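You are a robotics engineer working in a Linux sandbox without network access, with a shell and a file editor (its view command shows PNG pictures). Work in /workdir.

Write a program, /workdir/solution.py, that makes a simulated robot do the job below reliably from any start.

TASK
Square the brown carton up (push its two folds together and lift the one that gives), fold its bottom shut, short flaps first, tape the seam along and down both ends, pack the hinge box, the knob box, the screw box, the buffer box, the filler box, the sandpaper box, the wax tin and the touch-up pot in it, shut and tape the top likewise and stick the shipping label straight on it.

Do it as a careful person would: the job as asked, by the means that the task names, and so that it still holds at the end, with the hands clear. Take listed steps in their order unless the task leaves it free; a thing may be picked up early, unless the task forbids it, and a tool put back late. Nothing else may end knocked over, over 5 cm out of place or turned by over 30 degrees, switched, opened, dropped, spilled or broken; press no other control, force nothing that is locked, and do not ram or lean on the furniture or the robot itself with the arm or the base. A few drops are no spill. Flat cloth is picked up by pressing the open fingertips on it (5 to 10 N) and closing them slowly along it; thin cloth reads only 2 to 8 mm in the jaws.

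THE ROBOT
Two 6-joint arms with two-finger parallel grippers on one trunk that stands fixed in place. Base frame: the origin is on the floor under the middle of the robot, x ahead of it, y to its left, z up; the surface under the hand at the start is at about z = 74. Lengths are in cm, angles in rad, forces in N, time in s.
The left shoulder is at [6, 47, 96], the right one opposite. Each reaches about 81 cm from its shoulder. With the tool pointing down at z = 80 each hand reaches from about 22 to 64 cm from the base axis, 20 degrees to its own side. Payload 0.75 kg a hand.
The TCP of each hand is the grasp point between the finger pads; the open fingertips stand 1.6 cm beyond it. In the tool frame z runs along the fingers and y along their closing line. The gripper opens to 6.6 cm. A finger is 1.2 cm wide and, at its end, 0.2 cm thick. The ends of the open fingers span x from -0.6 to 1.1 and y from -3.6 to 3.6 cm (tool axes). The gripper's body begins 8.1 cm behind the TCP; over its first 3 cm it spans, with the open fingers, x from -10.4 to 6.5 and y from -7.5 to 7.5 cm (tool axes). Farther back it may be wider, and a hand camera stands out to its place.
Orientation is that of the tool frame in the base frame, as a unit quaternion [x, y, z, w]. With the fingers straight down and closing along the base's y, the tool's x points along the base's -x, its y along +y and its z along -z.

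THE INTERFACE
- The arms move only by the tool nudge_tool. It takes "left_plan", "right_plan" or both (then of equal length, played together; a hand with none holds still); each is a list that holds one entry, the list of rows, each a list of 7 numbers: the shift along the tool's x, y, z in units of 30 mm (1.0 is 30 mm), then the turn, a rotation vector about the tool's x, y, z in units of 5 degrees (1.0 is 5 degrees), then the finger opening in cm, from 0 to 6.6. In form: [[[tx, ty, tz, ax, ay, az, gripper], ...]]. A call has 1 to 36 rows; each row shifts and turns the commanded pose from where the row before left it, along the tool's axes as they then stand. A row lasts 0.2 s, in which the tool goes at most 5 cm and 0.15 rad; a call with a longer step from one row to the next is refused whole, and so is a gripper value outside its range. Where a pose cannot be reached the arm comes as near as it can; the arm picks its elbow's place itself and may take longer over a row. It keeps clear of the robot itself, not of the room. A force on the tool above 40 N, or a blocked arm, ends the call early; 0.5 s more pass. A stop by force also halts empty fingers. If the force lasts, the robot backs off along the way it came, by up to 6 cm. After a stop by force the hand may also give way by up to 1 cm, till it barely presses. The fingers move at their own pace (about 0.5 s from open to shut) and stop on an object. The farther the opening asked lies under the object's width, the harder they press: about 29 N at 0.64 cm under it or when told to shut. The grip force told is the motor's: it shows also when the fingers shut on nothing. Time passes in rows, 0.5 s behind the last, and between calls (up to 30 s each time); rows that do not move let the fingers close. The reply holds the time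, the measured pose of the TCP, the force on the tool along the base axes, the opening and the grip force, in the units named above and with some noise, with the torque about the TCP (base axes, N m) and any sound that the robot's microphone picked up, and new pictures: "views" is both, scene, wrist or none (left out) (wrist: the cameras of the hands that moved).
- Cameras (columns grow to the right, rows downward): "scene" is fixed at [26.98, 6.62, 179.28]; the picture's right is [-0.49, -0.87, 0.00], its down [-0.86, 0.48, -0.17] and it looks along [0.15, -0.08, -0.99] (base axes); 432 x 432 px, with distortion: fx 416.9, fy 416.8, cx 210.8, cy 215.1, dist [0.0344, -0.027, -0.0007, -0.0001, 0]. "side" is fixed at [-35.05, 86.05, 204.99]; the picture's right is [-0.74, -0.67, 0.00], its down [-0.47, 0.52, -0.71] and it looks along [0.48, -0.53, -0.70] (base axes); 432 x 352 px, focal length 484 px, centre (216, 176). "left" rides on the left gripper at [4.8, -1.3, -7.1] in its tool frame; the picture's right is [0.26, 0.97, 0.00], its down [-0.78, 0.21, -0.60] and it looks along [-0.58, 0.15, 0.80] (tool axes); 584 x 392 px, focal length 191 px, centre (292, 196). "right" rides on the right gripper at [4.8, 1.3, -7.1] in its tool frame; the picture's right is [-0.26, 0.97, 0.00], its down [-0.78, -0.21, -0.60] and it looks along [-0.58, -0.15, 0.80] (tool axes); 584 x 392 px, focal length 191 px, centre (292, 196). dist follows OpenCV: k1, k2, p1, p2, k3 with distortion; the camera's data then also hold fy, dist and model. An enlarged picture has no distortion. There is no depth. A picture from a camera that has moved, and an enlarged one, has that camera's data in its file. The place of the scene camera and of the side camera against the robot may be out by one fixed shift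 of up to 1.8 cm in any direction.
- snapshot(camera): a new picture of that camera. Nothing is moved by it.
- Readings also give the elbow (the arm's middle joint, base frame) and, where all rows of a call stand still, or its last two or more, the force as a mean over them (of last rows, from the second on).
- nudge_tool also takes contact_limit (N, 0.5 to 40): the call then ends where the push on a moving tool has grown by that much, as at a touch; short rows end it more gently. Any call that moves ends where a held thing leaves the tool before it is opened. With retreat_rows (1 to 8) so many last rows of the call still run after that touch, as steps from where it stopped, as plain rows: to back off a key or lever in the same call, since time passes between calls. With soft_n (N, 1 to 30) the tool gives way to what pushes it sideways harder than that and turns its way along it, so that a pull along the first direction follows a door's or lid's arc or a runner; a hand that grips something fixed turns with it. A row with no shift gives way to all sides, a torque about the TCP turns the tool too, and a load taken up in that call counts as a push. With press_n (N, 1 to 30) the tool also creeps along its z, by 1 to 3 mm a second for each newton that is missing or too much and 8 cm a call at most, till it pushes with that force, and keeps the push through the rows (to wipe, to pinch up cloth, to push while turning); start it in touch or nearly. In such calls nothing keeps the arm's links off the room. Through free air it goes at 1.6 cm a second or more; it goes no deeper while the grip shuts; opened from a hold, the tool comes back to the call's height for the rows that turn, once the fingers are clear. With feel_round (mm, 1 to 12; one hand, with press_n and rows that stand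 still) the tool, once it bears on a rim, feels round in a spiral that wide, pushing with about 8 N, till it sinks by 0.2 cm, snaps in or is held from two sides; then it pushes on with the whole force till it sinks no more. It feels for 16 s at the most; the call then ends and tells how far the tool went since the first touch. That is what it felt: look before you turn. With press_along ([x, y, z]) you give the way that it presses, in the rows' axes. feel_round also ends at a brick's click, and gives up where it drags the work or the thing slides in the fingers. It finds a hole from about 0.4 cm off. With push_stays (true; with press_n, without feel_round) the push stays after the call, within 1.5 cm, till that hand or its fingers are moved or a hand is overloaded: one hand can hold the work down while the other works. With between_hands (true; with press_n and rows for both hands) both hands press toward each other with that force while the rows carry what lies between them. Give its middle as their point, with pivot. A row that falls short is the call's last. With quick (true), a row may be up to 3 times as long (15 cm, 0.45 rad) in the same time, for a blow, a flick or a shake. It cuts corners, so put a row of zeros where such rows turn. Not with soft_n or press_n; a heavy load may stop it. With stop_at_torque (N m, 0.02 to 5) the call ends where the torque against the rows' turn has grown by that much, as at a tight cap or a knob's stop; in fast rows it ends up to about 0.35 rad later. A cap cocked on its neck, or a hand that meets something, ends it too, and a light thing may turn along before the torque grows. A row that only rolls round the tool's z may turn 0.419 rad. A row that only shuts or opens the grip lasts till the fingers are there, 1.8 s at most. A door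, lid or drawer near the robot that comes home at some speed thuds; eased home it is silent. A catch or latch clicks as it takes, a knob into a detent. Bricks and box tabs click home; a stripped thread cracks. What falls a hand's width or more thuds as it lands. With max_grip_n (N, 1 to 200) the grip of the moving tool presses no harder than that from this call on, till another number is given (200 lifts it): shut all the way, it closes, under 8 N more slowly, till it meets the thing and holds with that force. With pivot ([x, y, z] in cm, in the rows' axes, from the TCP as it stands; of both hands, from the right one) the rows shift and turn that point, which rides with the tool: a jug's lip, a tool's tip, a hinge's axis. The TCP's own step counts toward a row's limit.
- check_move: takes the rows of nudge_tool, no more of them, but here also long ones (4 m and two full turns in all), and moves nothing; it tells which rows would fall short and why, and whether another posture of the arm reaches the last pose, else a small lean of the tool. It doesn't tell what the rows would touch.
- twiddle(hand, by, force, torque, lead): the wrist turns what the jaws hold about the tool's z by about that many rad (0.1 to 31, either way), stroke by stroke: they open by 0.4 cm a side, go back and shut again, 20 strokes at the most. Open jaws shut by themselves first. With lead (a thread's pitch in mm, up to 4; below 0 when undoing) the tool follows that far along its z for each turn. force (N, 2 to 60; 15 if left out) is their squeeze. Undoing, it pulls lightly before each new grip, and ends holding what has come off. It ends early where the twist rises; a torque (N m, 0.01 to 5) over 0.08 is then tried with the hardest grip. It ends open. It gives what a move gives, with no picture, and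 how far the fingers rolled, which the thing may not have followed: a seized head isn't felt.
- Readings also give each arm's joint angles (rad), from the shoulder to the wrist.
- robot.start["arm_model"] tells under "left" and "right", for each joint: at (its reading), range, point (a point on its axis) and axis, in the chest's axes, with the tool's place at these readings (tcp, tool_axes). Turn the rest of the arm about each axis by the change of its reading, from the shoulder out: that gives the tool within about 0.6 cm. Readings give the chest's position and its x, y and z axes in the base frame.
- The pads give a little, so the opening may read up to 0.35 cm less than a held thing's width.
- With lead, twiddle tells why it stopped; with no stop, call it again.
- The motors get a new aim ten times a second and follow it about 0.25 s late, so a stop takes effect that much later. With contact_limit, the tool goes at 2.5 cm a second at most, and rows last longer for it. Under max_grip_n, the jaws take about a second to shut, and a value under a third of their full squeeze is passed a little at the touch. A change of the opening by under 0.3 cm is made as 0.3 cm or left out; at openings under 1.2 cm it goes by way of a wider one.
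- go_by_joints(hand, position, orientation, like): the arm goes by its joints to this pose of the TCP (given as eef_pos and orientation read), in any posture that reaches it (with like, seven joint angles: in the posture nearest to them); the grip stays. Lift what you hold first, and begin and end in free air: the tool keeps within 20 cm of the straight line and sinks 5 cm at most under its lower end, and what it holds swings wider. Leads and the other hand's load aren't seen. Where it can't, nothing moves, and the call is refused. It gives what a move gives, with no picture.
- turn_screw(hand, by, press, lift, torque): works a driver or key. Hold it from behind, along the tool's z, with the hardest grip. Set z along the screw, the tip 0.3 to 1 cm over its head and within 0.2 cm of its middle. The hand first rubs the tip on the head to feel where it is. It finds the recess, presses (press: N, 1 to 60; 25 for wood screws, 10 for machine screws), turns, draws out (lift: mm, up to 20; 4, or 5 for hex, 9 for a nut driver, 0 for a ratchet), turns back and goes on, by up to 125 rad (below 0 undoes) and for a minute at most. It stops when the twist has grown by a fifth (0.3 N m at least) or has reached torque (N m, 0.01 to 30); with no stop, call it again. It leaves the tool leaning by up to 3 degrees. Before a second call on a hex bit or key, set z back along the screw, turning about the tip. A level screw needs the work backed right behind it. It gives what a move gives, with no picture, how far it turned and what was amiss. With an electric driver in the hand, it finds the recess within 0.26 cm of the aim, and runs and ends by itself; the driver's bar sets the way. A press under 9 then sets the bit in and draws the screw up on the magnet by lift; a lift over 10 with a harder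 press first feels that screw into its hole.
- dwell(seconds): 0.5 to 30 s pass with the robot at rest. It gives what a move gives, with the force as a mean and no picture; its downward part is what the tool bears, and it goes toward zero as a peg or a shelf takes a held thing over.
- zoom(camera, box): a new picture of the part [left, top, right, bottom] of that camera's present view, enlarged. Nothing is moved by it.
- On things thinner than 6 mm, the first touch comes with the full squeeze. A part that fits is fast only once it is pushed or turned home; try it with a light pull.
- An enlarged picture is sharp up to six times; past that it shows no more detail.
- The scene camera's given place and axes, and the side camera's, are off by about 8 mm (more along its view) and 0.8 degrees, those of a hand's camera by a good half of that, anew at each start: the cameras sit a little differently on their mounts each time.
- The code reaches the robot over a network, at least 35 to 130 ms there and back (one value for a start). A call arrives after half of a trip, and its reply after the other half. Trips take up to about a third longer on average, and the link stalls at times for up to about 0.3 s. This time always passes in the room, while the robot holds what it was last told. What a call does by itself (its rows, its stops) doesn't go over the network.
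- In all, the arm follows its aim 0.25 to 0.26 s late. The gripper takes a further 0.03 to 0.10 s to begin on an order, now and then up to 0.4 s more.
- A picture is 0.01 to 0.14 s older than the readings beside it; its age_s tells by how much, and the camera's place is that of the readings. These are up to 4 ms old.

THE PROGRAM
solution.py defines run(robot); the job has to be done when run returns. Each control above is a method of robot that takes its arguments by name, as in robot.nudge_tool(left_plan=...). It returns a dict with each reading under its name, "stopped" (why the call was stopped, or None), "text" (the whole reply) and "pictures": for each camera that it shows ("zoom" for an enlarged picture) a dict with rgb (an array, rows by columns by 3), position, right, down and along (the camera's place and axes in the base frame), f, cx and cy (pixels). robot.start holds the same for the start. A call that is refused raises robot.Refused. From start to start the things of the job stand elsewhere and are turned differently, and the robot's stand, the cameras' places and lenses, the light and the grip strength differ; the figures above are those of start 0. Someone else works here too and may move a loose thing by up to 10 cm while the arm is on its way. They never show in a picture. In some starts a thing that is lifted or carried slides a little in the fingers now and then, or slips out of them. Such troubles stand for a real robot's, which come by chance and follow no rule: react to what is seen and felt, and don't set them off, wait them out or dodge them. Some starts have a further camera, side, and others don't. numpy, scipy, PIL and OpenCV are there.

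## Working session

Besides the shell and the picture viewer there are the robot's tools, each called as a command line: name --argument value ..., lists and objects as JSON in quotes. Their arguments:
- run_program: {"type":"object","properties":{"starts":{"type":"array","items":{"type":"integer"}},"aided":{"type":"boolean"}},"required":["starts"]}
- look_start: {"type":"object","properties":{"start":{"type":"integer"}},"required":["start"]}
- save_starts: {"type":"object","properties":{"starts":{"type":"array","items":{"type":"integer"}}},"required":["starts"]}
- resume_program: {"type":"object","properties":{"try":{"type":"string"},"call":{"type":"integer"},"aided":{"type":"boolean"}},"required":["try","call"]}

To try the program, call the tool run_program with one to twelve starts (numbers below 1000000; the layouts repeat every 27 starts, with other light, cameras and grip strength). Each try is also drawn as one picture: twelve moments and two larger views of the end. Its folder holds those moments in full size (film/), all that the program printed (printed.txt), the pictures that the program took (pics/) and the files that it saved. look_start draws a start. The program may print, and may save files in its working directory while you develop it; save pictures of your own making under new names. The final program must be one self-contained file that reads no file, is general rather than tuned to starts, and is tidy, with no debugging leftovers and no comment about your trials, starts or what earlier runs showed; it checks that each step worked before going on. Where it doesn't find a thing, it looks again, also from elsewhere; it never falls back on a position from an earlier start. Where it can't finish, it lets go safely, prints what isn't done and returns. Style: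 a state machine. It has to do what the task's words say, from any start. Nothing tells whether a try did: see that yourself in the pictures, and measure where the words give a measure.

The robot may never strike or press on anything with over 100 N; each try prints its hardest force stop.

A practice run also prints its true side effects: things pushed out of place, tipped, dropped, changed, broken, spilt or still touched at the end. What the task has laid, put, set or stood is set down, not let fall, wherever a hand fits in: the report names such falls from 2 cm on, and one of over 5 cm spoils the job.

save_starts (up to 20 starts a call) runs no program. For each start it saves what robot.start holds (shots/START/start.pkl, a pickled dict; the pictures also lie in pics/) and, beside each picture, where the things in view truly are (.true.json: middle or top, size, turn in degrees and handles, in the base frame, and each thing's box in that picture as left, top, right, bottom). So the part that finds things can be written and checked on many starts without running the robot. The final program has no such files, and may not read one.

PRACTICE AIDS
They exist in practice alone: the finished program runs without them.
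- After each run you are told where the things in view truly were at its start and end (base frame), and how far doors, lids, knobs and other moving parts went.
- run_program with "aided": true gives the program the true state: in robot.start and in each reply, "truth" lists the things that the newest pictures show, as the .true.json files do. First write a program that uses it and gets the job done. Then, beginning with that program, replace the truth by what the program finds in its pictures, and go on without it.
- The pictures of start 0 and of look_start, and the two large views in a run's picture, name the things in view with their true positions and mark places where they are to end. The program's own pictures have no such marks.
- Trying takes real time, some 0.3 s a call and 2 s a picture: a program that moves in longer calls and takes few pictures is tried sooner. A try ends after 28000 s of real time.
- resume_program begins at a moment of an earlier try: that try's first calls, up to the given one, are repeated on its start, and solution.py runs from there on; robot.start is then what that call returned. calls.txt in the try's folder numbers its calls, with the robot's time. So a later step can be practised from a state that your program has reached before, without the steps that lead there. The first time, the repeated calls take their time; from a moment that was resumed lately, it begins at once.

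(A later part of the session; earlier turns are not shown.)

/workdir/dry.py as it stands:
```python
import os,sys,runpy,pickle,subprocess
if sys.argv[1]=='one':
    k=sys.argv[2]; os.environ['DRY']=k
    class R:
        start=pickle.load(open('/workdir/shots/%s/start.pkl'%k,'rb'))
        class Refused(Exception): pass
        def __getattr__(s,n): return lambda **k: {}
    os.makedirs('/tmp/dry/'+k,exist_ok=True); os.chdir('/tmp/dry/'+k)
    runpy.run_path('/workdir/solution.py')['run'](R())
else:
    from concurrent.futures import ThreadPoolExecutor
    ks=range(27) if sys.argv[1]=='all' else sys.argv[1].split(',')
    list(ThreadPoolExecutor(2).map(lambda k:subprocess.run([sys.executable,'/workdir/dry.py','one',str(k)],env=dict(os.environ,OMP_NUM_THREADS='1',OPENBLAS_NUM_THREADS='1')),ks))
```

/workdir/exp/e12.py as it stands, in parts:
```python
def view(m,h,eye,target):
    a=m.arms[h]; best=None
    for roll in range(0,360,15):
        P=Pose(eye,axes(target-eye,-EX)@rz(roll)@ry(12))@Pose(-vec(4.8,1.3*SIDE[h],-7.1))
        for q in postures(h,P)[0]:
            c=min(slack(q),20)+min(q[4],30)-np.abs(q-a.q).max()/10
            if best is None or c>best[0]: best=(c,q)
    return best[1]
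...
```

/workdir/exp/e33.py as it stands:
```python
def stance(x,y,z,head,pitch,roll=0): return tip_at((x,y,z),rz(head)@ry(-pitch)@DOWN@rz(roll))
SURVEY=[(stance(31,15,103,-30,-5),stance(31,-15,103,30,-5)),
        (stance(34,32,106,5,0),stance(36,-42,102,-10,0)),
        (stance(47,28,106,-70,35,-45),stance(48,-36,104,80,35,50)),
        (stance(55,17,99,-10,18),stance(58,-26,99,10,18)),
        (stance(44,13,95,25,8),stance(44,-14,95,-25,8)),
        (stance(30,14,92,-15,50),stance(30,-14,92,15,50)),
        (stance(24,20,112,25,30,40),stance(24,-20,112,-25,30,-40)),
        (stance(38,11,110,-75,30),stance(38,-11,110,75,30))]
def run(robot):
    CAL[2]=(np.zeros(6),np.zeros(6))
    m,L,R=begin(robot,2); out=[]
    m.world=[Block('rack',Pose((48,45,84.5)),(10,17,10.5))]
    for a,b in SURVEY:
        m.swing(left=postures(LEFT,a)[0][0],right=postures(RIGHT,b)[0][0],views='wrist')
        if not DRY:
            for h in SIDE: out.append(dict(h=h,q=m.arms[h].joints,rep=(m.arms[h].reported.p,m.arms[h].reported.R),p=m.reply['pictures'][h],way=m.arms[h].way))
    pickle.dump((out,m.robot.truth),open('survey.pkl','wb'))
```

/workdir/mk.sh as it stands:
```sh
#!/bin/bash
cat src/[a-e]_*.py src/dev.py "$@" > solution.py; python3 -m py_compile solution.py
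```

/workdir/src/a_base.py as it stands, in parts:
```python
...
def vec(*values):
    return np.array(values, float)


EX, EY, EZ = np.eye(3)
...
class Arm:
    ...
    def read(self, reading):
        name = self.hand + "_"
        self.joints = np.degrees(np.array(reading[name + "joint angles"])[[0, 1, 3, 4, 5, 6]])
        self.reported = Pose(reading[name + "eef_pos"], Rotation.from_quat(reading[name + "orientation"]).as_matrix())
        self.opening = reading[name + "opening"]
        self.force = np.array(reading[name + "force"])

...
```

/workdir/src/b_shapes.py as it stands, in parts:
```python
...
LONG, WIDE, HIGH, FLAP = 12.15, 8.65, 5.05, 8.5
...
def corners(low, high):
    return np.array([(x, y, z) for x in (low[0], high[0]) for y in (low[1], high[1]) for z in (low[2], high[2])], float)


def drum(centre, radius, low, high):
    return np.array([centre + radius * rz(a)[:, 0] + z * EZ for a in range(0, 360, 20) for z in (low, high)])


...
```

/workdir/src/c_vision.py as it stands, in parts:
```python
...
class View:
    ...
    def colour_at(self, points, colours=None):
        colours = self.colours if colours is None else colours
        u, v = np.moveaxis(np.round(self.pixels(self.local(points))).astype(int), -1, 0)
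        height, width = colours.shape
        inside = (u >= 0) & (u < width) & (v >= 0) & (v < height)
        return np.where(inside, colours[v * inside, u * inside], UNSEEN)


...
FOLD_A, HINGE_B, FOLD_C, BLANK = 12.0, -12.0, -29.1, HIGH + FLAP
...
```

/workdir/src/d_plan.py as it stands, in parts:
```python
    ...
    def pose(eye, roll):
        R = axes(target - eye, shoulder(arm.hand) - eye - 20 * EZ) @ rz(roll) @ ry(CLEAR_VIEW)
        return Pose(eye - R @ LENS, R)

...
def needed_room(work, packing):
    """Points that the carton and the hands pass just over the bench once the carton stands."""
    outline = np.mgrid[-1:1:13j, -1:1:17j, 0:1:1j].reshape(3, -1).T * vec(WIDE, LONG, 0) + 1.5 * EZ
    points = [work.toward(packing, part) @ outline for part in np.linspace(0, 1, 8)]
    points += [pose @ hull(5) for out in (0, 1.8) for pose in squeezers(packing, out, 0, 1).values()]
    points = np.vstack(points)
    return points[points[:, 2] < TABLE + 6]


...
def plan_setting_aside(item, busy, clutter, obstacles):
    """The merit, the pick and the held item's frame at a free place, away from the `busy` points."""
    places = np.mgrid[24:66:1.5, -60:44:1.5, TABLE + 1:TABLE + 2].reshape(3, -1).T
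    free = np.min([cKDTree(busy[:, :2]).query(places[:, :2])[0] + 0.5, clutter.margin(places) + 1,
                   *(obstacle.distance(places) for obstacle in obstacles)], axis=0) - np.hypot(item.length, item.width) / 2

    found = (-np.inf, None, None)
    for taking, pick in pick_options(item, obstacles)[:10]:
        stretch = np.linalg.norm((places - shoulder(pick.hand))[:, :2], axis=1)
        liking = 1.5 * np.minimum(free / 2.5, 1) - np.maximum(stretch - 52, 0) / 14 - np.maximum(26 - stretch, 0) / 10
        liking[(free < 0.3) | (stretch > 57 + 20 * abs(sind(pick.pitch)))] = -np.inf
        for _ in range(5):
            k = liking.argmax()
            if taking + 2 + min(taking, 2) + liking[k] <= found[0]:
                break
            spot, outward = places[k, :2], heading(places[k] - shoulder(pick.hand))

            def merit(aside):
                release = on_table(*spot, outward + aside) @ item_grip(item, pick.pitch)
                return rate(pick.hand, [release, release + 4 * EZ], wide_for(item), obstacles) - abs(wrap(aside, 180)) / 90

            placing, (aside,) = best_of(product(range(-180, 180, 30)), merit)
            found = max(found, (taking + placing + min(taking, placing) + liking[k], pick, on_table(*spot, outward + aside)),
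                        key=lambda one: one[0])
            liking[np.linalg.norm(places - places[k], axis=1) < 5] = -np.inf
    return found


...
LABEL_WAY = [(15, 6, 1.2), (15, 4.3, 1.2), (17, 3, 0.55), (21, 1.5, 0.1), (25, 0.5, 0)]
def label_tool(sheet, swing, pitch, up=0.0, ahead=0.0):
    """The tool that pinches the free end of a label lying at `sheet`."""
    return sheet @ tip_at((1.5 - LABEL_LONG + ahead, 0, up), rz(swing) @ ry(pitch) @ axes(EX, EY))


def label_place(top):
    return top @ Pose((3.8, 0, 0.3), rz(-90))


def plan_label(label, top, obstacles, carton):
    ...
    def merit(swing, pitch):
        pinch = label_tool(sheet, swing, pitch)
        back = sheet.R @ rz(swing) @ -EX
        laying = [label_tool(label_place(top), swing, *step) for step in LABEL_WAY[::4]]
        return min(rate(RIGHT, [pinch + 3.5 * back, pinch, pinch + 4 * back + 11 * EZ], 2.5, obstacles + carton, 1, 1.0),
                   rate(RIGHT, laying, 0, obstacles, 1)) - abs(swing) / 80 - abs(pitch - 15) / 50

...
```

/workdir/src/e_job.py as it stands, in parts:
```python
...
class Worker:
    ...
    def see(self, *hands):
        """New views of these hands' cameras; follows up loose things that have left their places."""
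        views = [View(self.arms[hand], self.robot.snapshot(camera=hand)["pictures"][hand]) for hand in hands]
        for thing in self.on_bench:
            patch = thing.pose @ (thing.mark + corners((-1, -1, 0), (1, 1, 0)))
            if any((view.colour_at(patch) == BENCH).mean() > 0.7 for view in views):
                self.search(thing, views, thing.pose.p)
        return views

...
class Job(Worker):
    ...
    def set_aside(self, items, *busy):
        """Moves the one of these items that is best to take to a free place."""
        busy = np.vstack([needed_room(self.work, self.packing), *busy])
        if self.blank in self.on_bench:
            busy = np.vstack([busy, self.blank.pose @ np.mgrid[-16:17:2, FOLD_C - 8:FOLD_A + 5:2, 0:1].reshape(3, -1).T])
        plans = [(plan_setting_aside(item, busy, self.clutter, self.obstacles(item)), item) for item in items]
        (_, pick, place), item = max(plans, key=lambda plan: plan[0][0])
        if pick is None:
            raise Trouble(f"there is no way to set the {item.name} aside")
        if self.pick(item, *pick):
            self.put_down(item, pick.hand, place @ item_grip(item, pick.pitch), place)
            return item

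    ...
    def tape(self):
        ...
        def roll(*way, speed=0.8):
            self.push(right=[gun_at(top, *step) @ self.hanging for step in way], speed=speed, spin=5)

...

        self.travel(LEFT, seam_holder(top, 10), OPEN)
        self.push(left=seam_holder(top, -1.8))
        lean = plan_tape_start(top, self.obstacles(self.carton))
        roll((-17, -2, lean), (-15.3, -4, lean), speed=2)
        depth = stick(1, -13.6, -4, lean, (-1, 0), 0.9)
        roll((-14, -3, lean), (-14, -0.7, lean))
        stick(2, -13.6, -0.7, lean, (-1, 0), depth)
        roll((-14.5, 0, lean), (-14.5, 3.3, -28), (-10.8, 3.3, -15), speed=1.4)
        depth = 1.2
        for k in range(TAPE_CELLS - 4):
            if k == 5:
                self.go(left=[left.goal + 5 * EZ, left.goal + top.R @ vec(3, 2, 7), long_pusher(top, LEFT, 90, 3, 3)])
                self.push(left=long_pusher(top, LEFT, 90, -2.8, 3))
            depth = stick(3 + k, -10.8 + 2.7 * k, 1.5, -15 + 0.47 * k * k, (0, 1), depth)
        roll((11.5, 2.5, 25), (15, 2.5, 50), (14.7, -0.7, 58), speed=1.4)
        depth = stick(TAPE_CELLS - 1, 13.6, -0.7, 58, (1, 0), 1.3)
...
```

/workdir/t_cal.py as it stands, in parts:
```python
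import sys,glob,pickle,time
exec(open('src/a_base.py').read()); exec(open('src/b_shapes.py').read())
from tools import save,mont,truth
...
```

```bash
cd /workdir; python3 - <<'E'
p=open('src/e_job.py').read()
p=p.replace("roll((-14.5, 0, lean), (-14.5, 3.3, -28), (-10.8, 3.3, -15), speed=1.4)","roll((-14.5, 0, lean + 5), (-14.5, 3.3, -20), (-10.8, 3.3, -15), speed=1.4)")
p=p.replace('''        busy = np.vstack([needed_room(self.work, self.packing), *busy])
''','''        busy = np.vstack([needed_room(self.work, self.packing), *busy, self.gun_home @ patch(-22, 12, -12, 9),
                          self.label.pose @ patch(-20, 0, -7, 7)])
''')
p=p.replace("self.blank.pose @ np.mgrid[-16:17:2, FOLD_C - 8:FOLD_A + 5:2, 0:1].reshape(3, -1).T]","self.blank.pose @ patch(-16, 16, FOLD_C - 8, FOLD_A + 4)]")
p=p.replace("            patch = thing.pose @ (thing.mark + corners((-1, -1, 0), (1, 1, 0)))\n            if any((view.colour_at(patch)","            middle = thing.pose @ (thing.mark + patch(-1, 1, -1, 1))\n            if any((view.colour_at(middle)")
open('src/e_job.py','w').write(p)
p=open('src/b_shapes.py').read()
p=p.replace('''def drum(''','''def patch(x0, x1, y0, y1):
    """Points that cover a level rectangle."""
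    return np.array([(x, y, 0) for x in np.linspace(x0, x1, int((x1 - x0) / 1.5) + 2)
                     for y in np.linspace(y0, y1, int((y1 - y0) / 1.5) + 2)])


def drum(''')
open('src/b_shapes.py','w').write(p)
p=open('src/d_plan.py').read()
p=p.replace("outline = np.mgrid[-1:1:13j, -1:1:17j, 0:1:1j].reshape(3, -1).T * vec(WIDE, LONG, 0) + 1.5 * EZ","outline = patch(-WIDE, WIDE, -LONG, LONG) + 1.5 * EZ")
p=p.replace("        liking[(free < 0.3)","        liking -= np.linalg.norm(places - item.pose.p, axis=1) / 150\n        liking[(free < 0.3)")
p=p.replace('''        laying = [label_tool(label_place(top), swing, *step) for step in LABEL_WAY[::4]]''','''        laying = [label_tool(label_place(top), swing, *step) for step in ((15, 10, 1.2), *LABEL_WAY[::4], (25, 2.5, -5))]''')
open('src/d_plan.py','w').write(p)
E
./mk.sh; python3 dry.py 2,26; grep -hE "WARN|FAIL|label|END" /tmp/dry/{2,26}/log.txt | cut -c1-150; grep -B8 FAIL /tmp/dry/26/log.txt | cut -c1-150; (while true; do free -m | awk 'NR==2{print $3}' >> /tmp/mem.log; sleep 10; done) >/dev/null 2>&1 &
```

```text
  WARN tape:1838 right slack -7 at 2/5 q=[5. 55. 21. 54. 97. -25.]
  WARN stow:1965 left/carton 0.2 at 6/8
  WARN stow:1971 left/carton 0.2 at 4/12
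  WARN pick:1635 right/wax tin 0.1 at 4/6
  WARN stow:1965 right/carton 0.2 at 6/8
  WARN stow:1971 right/carton 0.2 at 4/12
STATE take_label 269 t 642
  PLAN plan_label 1.88 (10, 15) 0.1s
  WARN take_label:1994 right/shipping label 0.2 at 0/3
STATE lay_label 277 t 661
  WARN lay_label:2014 right slack 0 at 8/9 q=[86. 55. 45. 119. -105. 18.]
STATE press_label 283 t 675
END done 299 t 711 []
  WARN fetch_gun:1798 right/tape gun -0.1 at 4/5
  WARN tape:1838 right slack -7 at 2/5 q=[5. 55. 21. 54. 97. -25.]
  WARN stow:1965 left/carton 0.2 at 7/8
  WARN stow:1967 left/carton 0.2 at 6/7
  WARN stow:1971 left/carton 0.2 at 0/12
  WARN pick:1635 left/wax tin 0.1 at 4/6
  WARN stow:1965 left/carton 0.2 at 6/8
  WARN stow:1971 left/carton 0.2 at 4/12
FAIL pack 171 Trouble('there is no way to set the filler box aside') 1617
END pack 171 t 406 ['packing', 'shutting the top', 'taping the top', 'labelling']
  PLAN plan_packing filler box -inf None None at [3.5 -7.6 0.6] best pick -9.00 0.0s
  PLAN pick_options touch-up pot [60. 36.] 17 0.3s
  PLAN plan_packing touch-up pot 4.84 ('left', 24, 0, 0) (1, 19, 0) at [-3.7 -2.7 0.6] best pick 2.00 0.4s
STATE pack 171 t 406
  PLAN pick_options filler box [64. 8.] 0 0.3s
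  PLAN plan_packing filler box -inf None None at [3.5 -7.6 0.6] best pick -9.00 0.0s
  PLAN pick_options filler box [64. 8.] 0 0.3s
  PLAN plan_setting_aside filler box -inf None [64. 8.] -> None 0.3s
FAIL pack 171 Trouble('there is no way to set the filler box aside') 1617
```

run_program --starts '[29,34,36,37]' --aided true

```text
start 29: the program ran to its end; ended at 58 s after 24 calls; force stops 0; side effects: none; picture: runs/073_start29/film.png
truly, at the start (base frame, cm): brown carton middle [41.0, -3.5, 74.2], turned -90.0 degrees; hinge box middle [37.1, 13.9, 75.8], turned -92.0 degrees; brown carton inside top [36.5, -3.5, 82.8], turned -90.0 degrees; knob box middle [27.5, 25.7, 76.0], turned 158.0 degrees; screw box middle [65.2, 21.4, 75.4], turned -83.0 degrees; buffer box middle [35.7, 29.5, 75.1], turned -169.0 degrees; filler box middle [52.3, 16.1, 75.1], turned -78.0 degrees; sandpaper box middle [47.8, 30.5, 75.2], turned -45.0 degrees; wax tin middle [61.5, -5.5, 75.3], turned -15.0 degrees; touch-up pot middle [36.5, 22.1, 76.0], turned -11.0 degrees; shipping label middle [65.5, -28.0, 81.5], turned -90.0 degrees; end rail middle [39.0, 42.5, 84.3], turned -90.0 degrees; middle rail middle [45.5, 42.5, 84.3], turned -90.0 degrees; end rail middle [52.0, 42.5, 84.3], turned -90.0 degrees; pin hinge middle [30.5, 39.7, 76.0], turned -90.0 degrees; rail rack middle [45.5, 42.5, 75.4], turned -90.0 degrees
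truly, at the end (base frame, cm): brown carton middle [41.0, -3.5, 74.2], turned -90.0 degrees; hinge box middle [37.1, 13.9, 75.8], turned -92.0 degrees; brown carton inside top [36.5, -3.5, 82.8], turned -90.0 degrees; knob box middle [58.1, 32.0, 76.0], turned -15.0 degrees; screw box middle [65.2, 21.4, 75.4], turned -83.0 degrees; buffer box middle [35.7, 29.5, 75.1], turned -169.0 degrees; filler box middle [52.3, 16.1, 75.1], turned -78.0 degrees; sandpaper box middle [47.8, 30.5, 75.2], turned -45.0 degrees; wax tin middle [61.5, -5.5, 75.3], turned -15.0 degrees; touch-up pot middle [36.5, 22.1, 76.0], turned -11.0 degrees; shipping label middle [65.5, -28.0, 81.5], turned -90.0 degrees; brown carton back top flap middle [50.4, -20.5, 75.2], turned to 0.0 degrees (shut 90.0, open 0.0); brown carton front top flap middle [50.4, -3.5, 74.2], turned to 0.0 degrees (shut 90.0, open 0.0); brown carton back wall middle [41.0, -20.5, 75.2], turned to 178.0 degrees (shut 90.0, open 0.0); end rail middle [52.0, 42.5, 84.3], turned -90.0 degrees; brown carton left top flap middle [50.0, 0.0, 74.9], turned to 0.0 degrees (shut 90.0, open 0.0)
truly, parts that move: brown carton back bottom flap turns from 90 (shut) to 0 (open) degrees: 0 at the start, 0 to 0 on the way, 0 at the end; brown carton back wall turns from 90 (shut) to 0 (open) degrees: 178 at the start, 178 to 178 on the way, 178 at the end; brown carton front bottom flap turns from 90 (shut) to 0 (open) degrees: 0 at the start, 0 to 0 on the way, 0 at the end; brown carton left bottom flap turns from 90 (shut) to 0 (open) degrees: 0 at the start, 0 to 0 on the way, 0 at the end; brown carton left wall turns from 90 (shut) to 0 (open) degrees: 2 at the start, 2 to 2 on the way, 2 at the end; brown carton right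 top flap turns from 90 (shut) to 0 (open) degrees: -0 at the start, -0 to -0 on the way, -0 at the end; brown carton back top flap turns from 90 (shut) to 0 (open) degrees: 0 at the start, 0 to 0 on the way, 0 at the end; brown carton left top flap turns from 90 (shut) to 0 (open) degrees: 0 at the start, 0 to 0 on the way, 0 at the end

start 34: the program ran to its end; ended at 45 s after 20 calls; force stops 0; side effects: kit carton right is still touched; picture: runs/073_start34/film.png
truly, at the start (base frame, cm): brown carton middle [42.2, 0.3, 74.2], turned -74.0 degrees; hinge box middle [41.8, 24.3, 75.8], turned -117.0 degrees; brown carton inside top [38.0, -0.9, 82.8], turned -74.0 degrees; knob box middle [33.5, 30.2, 76.0], turned -86.0 degrees; screw box middle [66.4, 22.1, 75.4], turned -13.0 degrees; buffer box middle [65.8, 11.8, 75.1], turned 99.0 degrees; filler box middle [61.5, 36.7, 75.1], turned -67.0 degrees; sandpaper box middle [33.3, 37.8, 75.2], turned 0.0 degrees; wax tin middle [55.0, 18.7, 75.3], turned 57.0 degrees; touch-up pot middle [53.1, 27.0, 76.0], turned 51.0 degrees; shipping label middle [72.2, -22.4, 81.5], turned -75.0 degrees; brown carton front bottom flap middle [33.2, -2.3, 74.2], turned to 0.0 degrees (shut 90.0, open 0.0); brown carton left bottom flap middle [32.6, 1.2, 74.9], turned to 0.0 degrees (shut 90.0, open 0.0); end rail middle [44.0, 47.5, 84.3], turned -90.0 degrees; brown carton back bottom flap middle [37.9, -18.6, 75.2], turned to 0.0 degrees (shut 90.0, open 0.0); brown carton left wall middle [41.3, 3.7, 74.9], turned to 2.0 degrees (shut 90.0, open 0.0)
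truly, at the end (base frame, cm): brown carton middle [38.6, -0.3, 79.1], turned -73.0 degrees; hinge box middle [41.8, 24.3, 75.8], turned -117.0 degrees; brown carton inside top [33.3, 1.7, 87.0], turned -73.0 degrees; knob box middle [33.5, 30.2, 76.0], turned -86.0 degrees; screw box middle [66.4, 22.1, 75.4], turned -13.0 degrees; buffer box middle [65.8, 11.8, 75.1], turned 99.0 degrees; filler box middle [61.5, 36.7, 75.1], turned -67.0 degrees; sandpaper box middle [33.3, 37.8, 75.2], turned 0.0 degrees; wax tin middle [55.0, 18.7, 75.3], turned 57.0 degrees; touch-up pot middle [53.1, 27.0, 76.0], turned 51.0 degrees; shipping label middle [72.2, -22.4, 81.5], turned -75.0 degrees; brown carton right wall middle [44.1, -18.1, 87.8], turned to 2.1 degrees (shut 90.0, open 0.0); brown carton back wall middle [43.1, -14.7, 87.0], turned to 177.9 degrees (shut 90.0, open 0.0); brown carton left wall middle [37.6, 3.0, 78.3], turned to 2.1 degrees (shut 90.0, open 0.0); brown carton right top flap middle [52.7, -15.4, 87.8], turned to -0.1 degrees (shut 90.0, open 0.0); brown carton right bottom flap middle [35.5, -20.7, 87.8], turned to 0.0 degrees (shut 90.0, open 0.0)
truly, parts that move: brown carton front bottom flap turns from 90 (shut) to 0 (open) degrees: 0 at the start, 0 to 0 on the way, 0 at the end; brown carton left bottom flap turns from 90 (shut) to 0 (open) degrees: 0 at the start, 0 to 0 on the way, 0 at the end; brown carton back bottom flap turns from 90 (shut) to 0 (open) degrees: 0 at the start, 0 to 0 on the way, 0 at the end; brown carton left wall turns from 90 (shut) to 0 (open) degrees: 2 at the start, 2 to 2.1 on the way, 2.1 at the end; brown carton right bottom flap turns from 90 (shut) to 0 (open) degrees: -0 at the start, -0 to -0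 on the way, 0 at the end; brown carton back wall turns from 90 (shut) to 0 (open) degrees: 178 at the start, 177.9 to 178 on the way, 177.9 at the end; brown carton right wall turns from 90 (shut) to 0 (open) degrees: 2 at the start, 2 to 2.1 on the way, 2.1 at the end; brown carton right top flap turns from 90 (shut) to 0 (open) degrees: -0 at the start, -0.1 to -0 on the way, -0.1 at the end

start 36: the program ran to its end; ended at 94 s after 51 calls; force stops 0; side effects: none; picture: runs/073_start36/film.png
truly, at the start (base frame, cm): brown carton middle [41.1, -4.1, 74.2], turned -85.0 degrees; hinge box middle [60.8, 7.6, 75.8], turned -72.0 degrees; brown carton inside top [36.6, -4.5, 82.8], turned -85.0 degrees; knob box middle [29.3, 10.0, 76.0], turned 34.0 degrees; screw box middle [62.0, -5.6, 75.4], turned 67.0 degrees; buffer box middle [34.7, 19.7, 75.1], turned 12.0 degrees; filler box middle [31.5, 29.0, 75.1], turned -56.0 degrees; sandpaper box middle [42.8, 31.7, 75.2], turned 105.0 degrees; wax tin middle [58.5, 25.1, 75.3], turned -159.0 degrees; touch-up pot middle [45.4, 18.6, 76.0], turned -157.0 degrees; shipping label middle [70.3, -30.8, 81.5], turned -91.0 degrees; brown carton left bottom flap middle [31.8, -1.4, 74.9], turned to 0.0 degrees (shut 90.0, open 0.0); brown carton front bottom flap middle [31.7, -4.9, 74.2], turned to 0.0 degrees (shut 90.0, open 0.0); brown carton left wall middle [40.8, -0.6, 74.9], turned to 2.0 degrees (shut 90.0, open 0.0); brown carton back bottom flap middle [33.1, -21.8, 75.2], turned to 0.0 degrees (shut 90.0, open 0.0); brown carton back wall middle [42.5, -21.0, 75.2], turned to 178.0 degrees (shut 90.0, open 0.0)
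truly, at the end (base frame, cm): brown carton middle [41.8, -7.0, 74.2], turned -83.0 degrees; hinge box middle [60.8, 7.6, 75.8], turned -72.0 degrees; brown carton inside top [37.3, -7.5, 82.8], turned -83.0 degrees; knob box middle [59.4, 34.4, 76.0], turned 76.0 degrees; screw box middle [62.0, -5.6, 75.4], turned 67.0 degrees; buffer box middle [34.7, 19.7, 75.1], turned 12.0 degrees; filler box middle [31.5, 29.0, 75.1], turned -56.0 degrees; sandpaper box middle [42.8, 31.7, 75.2], turned 105.0 degrees; wax tin middle [58.5, 25.1, 75.3], turned -159.0 degrees; touch-up pot middle [45.4, 18.6, 76.0], turned -157.0 degrees; shipping label middle [70.3, -30.8, 81.5], turned -91.0 degrees; brown carton back bottom flap middle [34.7, -25.0, 75.2], turned to 0.0 degrees (shut 90.0, open 0.0); brown carton left bottom flap middle [32.4, -4.6, 74.9], turned to 0.0 degrees (shut 90.0, open 0.0); brown carton right bottom flap middle [35.5, -28.5, 74.5], turned to 0.1 degrees (shut 90.0, open 0.0); brown carton front bottom flap middle [32.5, -8.2, 74.2], turned to 0.0 degrees (shut 90.0, open 0.0); brown carton back wall middle [44.0, -23.8, 75.2], turned to 178.0 degrees (shut 90.0, open 0.0)
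truly, parts that move: brown carton left bottom flap turns from 90 (shut) to 0 (open) degrees: 0 at the start, 0 to 0 on the way, 0 at the end; brown carton front bottom flap turns from 90 (shut) to 0 (open) degrees: 0 at the start, 0 to 0 on the way, 0 at the end; brown carton left wall turns from 90 (shut) to 0 (open) degrees: 2 at the start, 2 to 2 on the way, 2 at the end; brown carton back bottom flap turns from 90 (shut) to 0 (open) degrees: 0 at the start, 0 to 0 on the way, 0 at the end; brown carton back wall turns from 90 (shut) to 0 (open) degrees: 178 at the start, 178 to 178 on the way, 178 at the end; brown carton right bottom flap turns from 90 (shut) to 0 (open) degrees: -0 at the start, -0 to 0.1 on the way, 0.1 at the end; brown carton right wall turns from 90 (shut) to 0 (open) degrees: 2 at the start, 2 to 2 on the way, 2 at the end; brown carton back top flap turns from 90 (shut) to 0 (open) degrees: 0 at the start, 0 to 0 on the way, 0 at the end

start 37: the program ran to its end; ended at 88 s after 50 calls; force stops 0; side effects: kit carton right is still touched; picture: runs/073_start37/film.png
truly, at the start (base frame, cm): hinge box middle [29.5, 26.0, 75.8], turned -100.0 degrees; brown carton inside top [36.5, -8.5, 82.8], turned -90.0 degrees; knob box middle [52.4, 16.8, 76.0], turned 166.0 degrees; screw box middle [64.5, 10.2, 75.4], turned 28.0 degrees; buffer box middle [41.7, 11.1, 75.1], turned 179.0 degrees; filler box middle [58.2, -5.4, 75.1], turned -78.0 degrees; sandpaper box middle [49.1, 25.8, 75.2], turned 78.0 degrees; wax tin middle [60.9, -14.8, 75.3], turned 74.0 degrees; touch-up pot middle [61.9, 24.5, 76.0], turned -57.0 degrees; shipping label middle [65.5, -33.0, 81.5], turned -90.0 degrees; brown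 carton front bottom flap middle [31.6, -8.5, 74.2], turned to 0.0 degrees (shut 90.0, open 0.0); brown carton left bottom flap middle [32.0, -5.0, 74.9], turned to 0.0 degrees (shut 90.0, open 0.0); brown carton back bottom flap middle [31.6, -25.5, 75.2], turned to 0.0 degrees (shut 90.0, open 0.0); brown carton left wall middle [41.0, -5.0, 74.9], turned to 2.0 degrees (shut 90.0, open 0.0); brown carton back wall middle [41.0, -25.5, 75.2], turned to 178.0 degrees (shut 90.0, open 0.0); brown carton right bottom flap middle [32.0, -29.0, 74.5], turned to -0.0 degrees (shut 90.0, open 0.0)
truly, at the end (base frame, cm): brown carton middle [37.6, -2.7, 79.4], turned -87.0 degrees; hinge box middle [37.2, 25.5, 75.8], turned 146.0 degrees; brown carton inside top [32.9, 1.0, 87.2], turned -87.0 degrees; knob box middle [52.4, 16.8, 76.0], turned 166.0 degrees; screw box middle [64.5, 10.2, 75.4], turned 28.0 degrees; buffer box middle [42.1, 13.7, 75.1], turned 137.0 degrees; filler box middle [58.2, -5.4, 75.1], turned -78.0 degrees; sandpaper box middle [49.1, 25.8, 75.2], turned 78.0 degrees; wax tin middle [60.9, -14.8, 75.3], turned 74.0 degrees; touch-up pot middle [61.9, 24.5, 76.0], turned -57.0 degrees; shipping label middle [65.5, -33.0, 81.5], turned -90.0 degrees; brown carton right wall middle [38.5, -20.9, 88.8], turned to 2.0 degrees (shut 90.0, open 0.0); brown carton back wall middle [38.3, -17.4, 87.8], turned to 178.0 degrees (shut 90.0, open 0.0); brown carton right bottom flap middle [29.5, -21.3, 88.7], turned to -0.1 degrees (shut 90.0, open 0.0); brown carton right top flap middle [47.4, -20.5, 88.7], turned to -0.1 degrees (shut 90.0, open 0.0); brown carton left wall middle [37.4, 0.8, 78.5], turned to 2.0 degrees (shut 90.0, open 0.0)
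truly, parts that move: brown carton front bottom flap turns from 90 (shut) to 0 (open) degrees: 0 at the start, 0 to 0 on the way, 0 at the end; brown carton left bottom flap turns from 90 (shut) to 0 (open) degrees: 0 at the start, 0 to 0 on the way, 0 at the end; brown carton back bottom flap turns from 90 (shut) to 0 (open) degrees: 0 at the start, 0 to 0.1 on the way, 0.1 at the end; brown carton left wall turns from 90 (shut) to 0 (open) degrees: 2 at the start, 2 to 2.2 on the way, 2 at the end; brown carton back wall turns from 90 (shut) to 0 (open) degrees: 178 at the start, 177.9 to 178 on the way, 178 at the end; brown carton right bottom flap turns from 90 (shut) to 0 (open) degrees: -0 at the start, -0.1 to -0 on the way, -0.1 at the end; brown carton right top flap turns from 90 (shut) to 0 (open) degrees: -0 at the start, -0.1 to -0 on the way, -0.1 at the end; brown carton back top flap turns from 90 (shut) to 0 (open) degrees: 0 at the start, 0 to 0 on the way, 0 at the end
```

```bash
cd /workdir; sort -n /tmp/mem.log | tail -1; for k in 29 34 36 37; do echo == $k; grep -vE "^  SEE .*True" runs/073_start$k/log.txt | cut -c1-220 | tail -22; done; sed -n 1,45p exp/g.py | cut -c1-220
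```

```text
760
== 29
  SEE flat carton False m-0.21 moved 0.0 err [60.5 46.6] 88
STATE clear 8 t 20
  PLAN pick_options knob box [27. 26.] 17 1.0s
  PLAN plan_setting_aside knob box 7.09 ('left', 0, 0, 0) [27. 26.] -> [58.5 31.5] 1.0s
9 27 park:1459 r [28.2 -33.2 109.8] e[0.2 -0.2 -0.2] F[5 3 3] g6.6
10 33 pick:1626 l [27.3 25.8 81.7] e[0.1 0.2 -0. ] F[1 -1 3] g6.6
12 35 pick:1635 l [27.2 25.7 75.8] e[0.1 0.1 0.1] F[2 -1 3] g6.6
13 36 pick:1637 l [27.1 25.8 75.7] e[0. 0.2 0. ] F[-1 2 8] g4.7
14 38 pick:1643 l [27.2 25.4 82. ] e[0.1 -0.2 0.3] F[0 1 -7] g4.7
16 47 put_down:1653 l [58.7 31.4 81.6] e[-0. -0.1 -0.1] F[-12 3 -1] g4.7
17 48 put_down:1655 l [58.7 31.4 75.7] e[-0.1 0. -0.1] F[0 0 8] g4.7
18 50 let_go:1650 l [58.7 31.4 75.4] e[-0. 0. -0.4] F[2 0 2] g6.6
19 51 put_down:1659 l [58.9 31.4 82.4] e[0.1 0. 0.7] F[-1 -1 -2] g6.6
  PLAN plan_squaring -35.24 pull 0 shift 0 x 0 stop (24, 0) fork (4.0, 0) 0.2s
STATE square 20 t 51
  PLAN plan_squaring -35.24 pull 0 shift 0 x 0 stop (24, 0) fork (4.0, 0) 0.1s
  ROUTE right room -1.0 at 23/24 clutter 0.0s
  WARN square:1667 right slack -17 at 23/24 q=[34. 77. 11. 16. 112. -50.]
21 57 square:1667 r [46.9 -12.7 80.7] e[0. 0. 0.] F[1 0 3] g4.0 right hand out of reach, approached as far as the arm can: row 24 (row 24: joint 2 at its end (1 is at the shoulder); short by 1.1 cm and 0.017 rad)
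  NOTE 21 square:1667 right hand out of reach, approached as far as the arm can: row 24 (row 24: joint 2 at its end (1 is at the shoulder); short by 1.1 cm and 0.017 rad)
FAIL square 21 Trouble('right hand out of reach, approached as far as the arm can: row 24 (row 24: joint 2 at its end (1 is at the shoulder); short by 1.1 cm and 0.017 rad)') 1454
END square 24 t 57 ['squaring the carton', 'shutting the bottom', 'taping the bottom', 'turning the carton over', 'packing', 'shutting the top', 'taping the top', 'labelling']
== 34
2 5 survey:1567 l [34. 32. 105.9] e[0. -0. -0.1] F[6 -3 4] g6.6 r [35.9 -41.9 101.8] e[-0. 0.1 -0.2] F[7 1 2] g6.6
3 7 survey:1567 l [46.9 28.1 106.3] e[-0.1 0.1 0.3] F[-6 1 -2] g6.6 r [48.1 -36.1 104.2] e[0.1 -0.1 0.2] F[-7 0 -3] g6.6
4 9 survey:1567 l [55. 17.1 99.2] e[-0. 0.1 0.2] F[-9 6 -3] g6.6 r [57.9 -25.8 99.5] e[-0.1 0.2 0.5] F[-9 -4 -2] g6.6
5 11 survey:1567 l [43.9 13.2 95.4] e[-0.1 0.2 0.4] F[7 -7 0] g6.6 r [43.9 -14. 95.3] e[-0.1 0. 0.3] F[7 7 0] g6.6
6 14 survey:1567 l [30.1 14.2 92. ] e[0.1 0.2 0. ] F[2 -6 -1] g6.6 r [30.1 -13.5 92.2] e[0.1 0.5 0.2] F[2 6 -2] g6.6
7 17 survey:1567 l [23.7 19.7 111.9] e[-0.3 -0.3 -0.1] F[1 0 -4] g6.6 r [23.8 -19.7 111.6] e[-0.3 0.3 -0.4] F[1 1 -3] g6.6
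8 20 survey:1567 l [38.1 11.1 110.2] e[0.1 0.1 0.2] F[-5 4 -2] g6.6 r [38. -11.2 110.5] e[-0.1 -0.2 0.5] F[-5 -4 -3] g6.6
STATE clear 8 t 20
  PLAN plan_squaring 3.71 pull 3 shift 6 x 0 stop (24, 0) fork (6.0, 0) 0.5s
STATE square 8 t 20
  PLAN plan_squaring 3.71 pull 3 shift 6 x 0 stop (24, 0) fork (6.0, 0) 0.5s
9 30 square:1667 r [48.9 -25.4 82.1] e[0.3 0.3 0.2] F[0 1 3] g6.0
10 34 square:1667 l [39. 12.5 80.9] e[0.4 0. 0.2] F[1 -1 3] g0.0
13 35 settle:382 l [38.6 12.4 80.6] e[-0. -0.1 -0.1] F[2 0 3] g0.0
14 36 square:1673 l [38.5 12.5 73.9] e[-0.1 0. 0.2] F[-7 8 10] g0.0 r [48.7 -25.5 75.4] e[0.1 0.2 0.5] F[2 1 2] g6.0
15 42 square:1678 l [38. 5.6 73.9] e[0.6 0.5 0.2] F[1 7 2] g0.0 r [44.9 -21.2 89.1] e[0.9 -1.4 0.5] F[3 -11 2] g6.1
16 44 square:1679 l [36.9 8.3 78.6] e[-0. 1.1 -2.1] F[5 3 -12] g0.0
  ROUTE left room 0.5 at 0/12 carton 0.0s
17 45 park:1459 l [35.4 10.6 78.9] e[0. 0. 0.] F[-3 3 1] g6.6 stopped in row 4 (left hand): the arm was blocked; the commanded pose is now the measured one
  NOTE 17 park:1459 stopped in row 4 (left hand): the arm was blocked; the commanded pose is now the measured one
FAIL square 17 Trouble('stopped in row 4 (left hand): the arm was blocked; the commanded pose is now the measured one') 1459
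END square 20 t 45 ['squaring the carton', 'shutting the bottom', 'taping the bottom', 'turning the carton over', 'packing', 'shutting the top', 'taping the top', 'labelling']
== 36
STATE square 26 t 49
  PLAN plan_squaring -0.85 pull 0 shift 3 x -3.3 stop (24, 0) fork (4.0, 12) 0.6s
27 53 square:1667 r [39.2 -31.2 81.9] e[-0.3 0.4 -0.1] F[2 0 3] g4.0
28 56 square:1667 l [36.3 8.4 81. ] e[0.3 0. 0.3] F[5 -5 -3] g0.0
31 57 settle:382 l [36. 8.3 80.9] e[-0.1 -0.1 0.2] F[5 -4 -2] g0.0 r [39.9 -31.7 82.1] e[0.4 -0.1 0.2] F[-5 0 1] g4.0
32 58 settle:382 r [39.3 -31.7 81.7] e[-0.2 -0.1 -0.2] F[0 0 1] g4.0
33 59 settle:382 r [39.4 -31.6 81.8] e[-0.1 0. -0.2] F[1 0 0] g4.0
34 60 square:1673 l [35.8 8.4 73.9] e[-0.2 0. 0.2] F[-6 6 11] g0.0 r [39.5 -31.1 75.5] e[0. 0.5 0.6] F[-9 -4 18] g3.9
35 65 square:1678 l [36.7 4.6 74. ] e[0.4 0. 0.3] F[5 -4 -5] g0.0 r [38.9 -22.1 89.2] e[0.1 0.1 0.1] F[1 0 -4] g4.0
36 66 square:1679 l [36.3 6.6 80.8] e[0.1 0. 0.1] F[3 -5 -3] g0.0
  ROUTE left room 0.6 at 0/12 carton 0.0s
37 69 park:1459 l [28. 32.9 109.9] e[0. -0.1 -0.1] F[0 -1 -3] g6.5
38 73 square:1681 r [37.4 -4.7 83.3] e[0.2 0.1 0.3] F[-4 -6 -1] g4.0
40 84 square:1683 r [37.5 -21.2 95. ] e[-0.1 0. -0. ] F[-1 1 -4] g4.0
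STATE assess 40 t 84
41 87 assess:1693 l [29.4 0.9 108.6] e[-0.1 0.2 -0.2] F[-4 7 -3] g6.5
43 89 assess:1693 l [17.6 2.1 99.9] e[0.1 0. -0.2] F[-1 -8 1] g6.5
45 91 assess:1693 r [33.8 -16.3 105.9] e[0.1 -0.1 0.1] F[1 0 -3] g6.6
47 94 assess:1693 r [25.1 -24. 102.8] e[0.1 0. -0.2] F[3 3 2] g6.6
  CARTON assess lying 4 m0.84 [42.5 -24.7 4.7] err [-0.7 -0.6 -0.2] yaw -2 tilt 0 wall [2.0]/7 flaps [0.1, 0.0, 0.0, 0.0] / [0. 0. 0. 0.] 0.2s
FAIL assess 48 Trouble('the carton fell flat again') 1711
END assess 51 t 94 ['squaring the carton', 'shutting the bottom', 'taping the bottom', 'turning the carton over', 'packing', 'shutting the top', 'taping the top', 'labelling']
== 37
30 63 put_down:1653 l [37.3 25.8 81.2] e[-0.2 0.3 -0.1] F[1 0 0] g4.7
31 64 settle:382 l [37.8 25.4 81.1] e[0.3 -0.1 -0.2] F[-4 3 -2] g4.7
32 65 settle:382 l [37.5 25.3 81.2] e[-0. -0.1 -0.1] F[1 -1 -6] g4.7
33 66 put_down:1655 l [37.3 25.3 75.4] e[-0.2 -0.1 -0. ] F[1 -1 0] g4.7
34 68 let_go:1650 l [37.3 25.3 75.3] e[-0.2 -0.1 -0.1] F[0 0 2] g6.6
35 69 put_down:1659 l [37.7 25.4 81.4] e[0.2 -0.1 0.1] F[0 0 -3] g6.6
  PLAN plan_squaring 4.00 pull 3 shift 0 x 0 stop (24, 0) fork (6.0, 0) 0.6s
STATE square 36 t 69
  PLAN plan_squaring 4.00 pull 3 shift 0 x 0 stop (24, 0) fork (6.0, 0) 0.6s
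37 73 square:1667 r [40.6 -34.4 81.9] e[-0.3 0.4 -0. ] F[1 1 2] g6.0
38 75 square:1667 l [40.9 4.4 80.7] e[0. -0.1 0. ] F[-6 5 1] g0.0
41 77 settle:382 r [40.9 -34.9 81.7] e[-0.1 -0.1 -0.3] F[2 0 1] g6.0
42 78 settle:382 l [40.8 4.6 80.4] e[-0.1 0.1 -0.3] F[7 -6 -3] g0.0 r [40.5 -35. 81.6] e[-0.4 -0.1 -0.3] F[-1 0 -2] g6.0
43 79 settle:382 l [40.8 4.5 80.7] e[-0.1 -0. -0. ] F[1 -1 -4] g0.0 r [40.7 -35.1 81.6] e[-0.2 -0.2 -0.4] F[-3 -1 -1] g6.0
44 80 square:1673 l [40.8 4.6 73.8] e[-0.1 0. 0.1] F[-3 4 2] g0.0 r [41.2 -34.7 75.3] e[0.2 0.2 0.4] F[2 0 2] g6.0
45 85 square:1678 l [38.3 4.4 73.8] e[0.4 0.7 0.1] F[1 8 4] g0.0 r [38.8 -23. 89.3] e[0.8 -1. 0.8] F[-1 -16 5] g6.0
46 87 square:1679 l [38.1 7.3 78.6] e[0.2 1.5 -2.1] F[7 5 -12] g0.0
  ROUTE left room 0.7 at 0/13 carton 0.0s
47 88 park:1459 l [36.1 10.5 77.8] e[0. 0. 0.] F[1 -1 0] g6.6 stopped in row 4 (left hand): the arm was blocked; the commanded pose is now the measured one
  NOTE 47 park:1459 stopped in row 4 (left hand): the arm was blocked; the commanded pose is now the measured one
FAIL square 47 Trouble('stopped in row 4 (left hand): the arm was blocked; the commanded pose is now the measured one') 1459
END square 50 t 88 ['squaring the carton', 'shutting the bottom', 'taping the bottom', 'turning the carton over', 'packing', 'shutting the top', 'taping the top', 'labelling']
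HOLD=Pose((-4.6,-1.7,-.7),axes((.78,0,-.625),(.6,0,.8)))
def gun(C,y,z,theta,x=0):
    """roller centre at (x,y,z) of C, handle theta from the vertical toward +y"""
    Rg=rx(-theta)@np.c_[-EZ,-EY,-EX]
    return C@Pose(vec(x,y,z)-Rg@ROLLER,Rg)@HOLD
def endtool(h,t): s=SIDE[h]; return axes((0,s*sind(t),-cosd(t)),(0,-s,0))
def carton(m,guess,side=1):
    if DRY: return guess
    t=m.robot.truth['brown carton']; R=rz(t['yaw']+90); R=R if R[:,0]@guess.R[:,0]>0 else R@rz(180)
    C=Pose(np.r_[(t['centre']+R[:,0]*8.6*side)[:2],guess.p[2]],R)
    say('   carton',C.p,heading(R[:,0])); return C
def truegun(m):
    G=m.arms[RIGHT].pose@HOLD.inv()
    if DRY: return G
    t=m.robot.truth['red tape gun']; d=unit(np.array(t['centre'])-t['handles'][0])
    z=unit(G.R[:,2]-d*(d@G.R[:,2])); return Pose(t['centre'],axes(z,turn(z,-10.36)@d))
def through(*ws): return {h:[w[h] for w in ws] for h in SIDE}
def shortflaps(m,C,hold=27):
    def short(h,a,off=0,roll=0):
        s=SIDE[h]; t=np.interp(a,[0,70,90,150,170],[65,30,30,10,6])
        return tip_at(flap_pose(C,-s,0,a)@vec(.3+off,0,4.5)+C.R[:,0]*roll,C.R@ry(-8*roll)@endtool(h,t)@rz(s*90*roll))
    def both(angs,**k): return {h:[short(h,a,**k) for a in angs] for h in SIDE}
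    for a in m.arms.values(): a.grip=6.4
    m.world=carton_blocks(C)
    m.swing(**{h:postures(h,short(h,0,off=3)+vec(0,0,7))[0][0] for h in SIDE})
    m.move(**both([0],off=3)); m.world=carton_blocks(C,(180,180))[4:]
    m.move(**both([0],off=-.5),speed=1,free=False)
    look(m,C.p,22)
    m.move(**both(range(20,81,10)),speed=1.2,free=False)
    look(m,C.p,22)
    for a in m.arms.values(): a.grip=0
    m.move(**through(*[{h:short(h,80,roll=r) for h in SIDE} for r in np.linspace(0,1,13)]),free=False)
    m.move(**both(range(80,161,10),roll=1),speed=1.5,free=False)
    look(m,C.p,22)
    if not DRY: m.robot.dwell(seconds=hold)
    m.move(**both(range(160,79,-10),roll=1),speed=1.5)
    m.move(**{h:a.goal+C.R@vec(0,-3*SIDE[h],9) for h,a in m.arms.items()})
def longflaps(m,C,hold=15):
    E={LEFT:1,RIGHT:-1}
    def long(h,b,off=0,r=6.8,y=0,up=0):
        s=SIDE[h]; e=E[h]; lean=np.interp(b,[0,60],[20,0])
        return tip_at(flap_pose(C,0,e,b)@vec(.8+off,0,r)+C.R@vec(0,-s*y,up),C.R@ry(e*lean)@endtool(h,42+b*.1))
    def both(*ks): return {h:[long(h,**k) for k in ks] for h in SIDE}
    m.world=carton_blocks(C,(90,90))
    m.move(**both(dict(b=0,off=2,up=7,y=6),dict(b=0,off=2)))
```

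```bash
cd /workdir; grep -n "def square" -l exp/*.py; grep -n "def square" -A32 exp/e33.py exp/g.py | cut -c1-240 | head -70
```

```text
(no output)
```

```bash
cd /workdir; grep -n "FOLD_C\|fold" exp/*.py | cut -c1-140 | head; ls -t exp | tail -22 | tr '\n' ' '; for f in exp/e4.py exp/e4b.py exp/e5.py exp/e6.py; do echo "## $f"; cut -c1-200 $f | head -45; done; grep -E "SEE|SEARCH" runs/073_start29/log.txt | head -20
```

```text
e20.py e18.py e19.py e17.py e16.py e15.py e14.py e13.py e12.py e11.py e10.py e9.py e8.py e7b.py e7.py e6.py e3.py e5.py e4b.py e4.py e2.py e1.py ## exp/e4.py
def gun_at(p,t,n,phi):
    x=-(cosd(phi)*t+sind(phi)*n); y=-(sind(phi)*t-cosd(phi)*n)
    Rg=np.c_[x,y,np.cross(x,y)]
    return Pose(p-Rg@vec(14.1,-5.15,0),Rg)
def run(robot):
    m,L,R=begin(robot,2,'019_start2',34)
    hold=Pose((-4.26,-2.37,-.46),axes((.66,.01,-.75),(-.75,0,-.66)))
    def at(x,y,z,phi,t=EY): return gun_at(vec(x,y,z),t,EZ,phi)@hold
    m.move(left=[L.goal+vec(0,0,10),L.goal+vec(-5,15,20)],right=at(41,-22,80,120),speed=3,spin=5)
    m.move(right=at(41,-22,75.3,120),speed=.7)
    m.move(right=at(41,-17,75.3,120),speed=.7)
    look(m,vec(41,-19,77),10)
    m.move(right=at(41,-17,80,120),speed=1)
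    t=rz(70)@EY
    say(postures(RIGHT,at(43,0,80,70,t)))
    m.move(right=at(43,-1,80,70,t),speed=2,spin=5)
    m.move(right=at(43,-1,75.2,70,t),speed=.7)
    look(m,vec(41,0,77),10)
    m.move(right=at(37.5,1,75.2,70,t),speed=.7)
    look(m,vec(41,0,77),10)
    m.move(right=at(35,2,78,70,t),speed=.7)
    look(m,vec(41,0,77),10)
    look(m,cam='left')
## exp/e4b.py
def gun_at(p,t,n,phi):
    x=-(cosd(phi)*t+sind(phi)*n); y=-(sind(phi)*t-cosd(phi)*n)
    Rg=np.c_[x,y,np.cross(x,y)]
    return Pose(p-Rg@vec(14.1,-5.15,0),Rg)
def run(robot):
    m,L,R=begin(robot,2,'019_start2',34)
    hold=Pose((-4.26,-2.37,-.46),axes((.66,.01,-.75),(-.75,0,-.66)))
    def at(x,y,z,phi,t=EY): return gun_at(vec(x,y,z),t,EZ,phi)@hold
    m.move(left=[L.goal+vec(0,0,10),L.goal+vec(-5,15,20)],right=at(41,-22,80,120),speed=3,spin=5)
    say(m.reply['text']); say({k:v for k,v in m.reply.items() if k not in('text','pictures')})
## exp/e5.py
def run(robot):
    m,L,R=begin(robot,2)
    def probe(h,poses):
        cur=m.arms[h].command; rows=[]
        for p in poses:
            ch=cur.inv()@p; rows.append([*(ch.p/3),*(np.degrees(rotvec(ch.R))/5),0.]); cur=p
        t=robot.check_move(**{h+'_plan':[np.array(rows).tolist()]})['text']
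        return t
    F=axes(EX,-EZ)
    first=True
    for name,Rr in (('fwd',F),('down',DOWN)):
      for z in (85,100,115):
        for y in (-22,-14,-7,0,5):
            w=[vec(x,y,z) for x in np.arange(28,-6,-1.)]
            t=probe(RIGHT,[Pose(p,Rr).ahead(20) for p in w])
            if first: say(t); first=False
            k=re.search(r'row (\d+): ([^;]*)',t)
            say(name,'wrist y',y,'z',z,'x',k and (29-int(k.group(1)),k.group(2)))
## exp/e6.py
def run(robot):
    m,L,R=begin(robot,2,'025_start2',56)
    C=Pose((41,-11.8,82.5),rz(-1)); c=C.p+vec(0,0,6)
    def hands(C,gap,shear=0):
        return {h:C@tip_at((0,-s*(12.2+gap)-.5,2.2+s*shear),axes((0,s,0),-EZ)) for h,s in SIDE.items()}
    def through(*ws): return {h:[w[h] for w in ws] for h in SIDE}
    for h in SIDE: say(postures(h,hands(C,2)[h]))
    L.grip=R.grip=6.4
    m.move(**through(hands(C+vec(0,0,10),5),hands(C,3)))
    m.settle(LEFT,RIGHT)
    m.move(**hands(C,-1.2),speed=.7)
    look(m,c,32)
    C1=Pose((40,-10,92),C.R)
    m.move(**hands(C1,-1.2),speed=1.5)
    look(m,c,32)
    m.move(**through(*[hands(Pose(C1.p,C.R@ry(a)),-1.2) for a in range(5,91,5)]),speed=1.5)
    look(m,c,32)
    C2=Pose((40,-10,87.5),C.R@ry(90))
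    m.move(**hands(C2,-1.2),speed=.7)
    look(m,c,32)
    m.move(**hands(C2,4),speed=.7)
    look(m,c,32)
  SEARCH flat carton False [101.5 43.05] -> [101.5 43.05] [60.5 46.6] 88
  SEE flat carton False m-0.21 moved 0.0 err [60.5 46.6] 88
  SEE tape gun True m0.97 moved 0.0 err [-0.3 -0.5] -0
  SEE shipping label True m0.91 moved 0.1 err [-0. -0.6] 0
  SEE hinge box True m0.97 moved 0.0 err [-0. -0.3] -0
  SEE knob box True m0.92 moved 0.0 err [-0.1 -0.2] 0
  SEE screw box True m0.96 moved 0.0 err [0.2 -0.5] -1
  SEE buffer box True m0.94 moved 0.0 err [0. -0.2] 1
  SEE filler box True m0.99 moved 0.1 err [0.1 -0.3] -1
  SEE sandpaper box True m0.99 moved 0.0 err [0.1 -0.2] -0
  SEE wax tin True m0.69 moved 0.0 err [0.1 -0.4] 0
  SEE touch-up pot True m0.80 moved 0.1 err [0.1 -0.2] 0
  SEE knob box True m0.90 moved 0.1 err [-0.1 -0.2] 0
  SEE knob box True m0.93 moved 0.3 err [0.1 -0.5] -0
```

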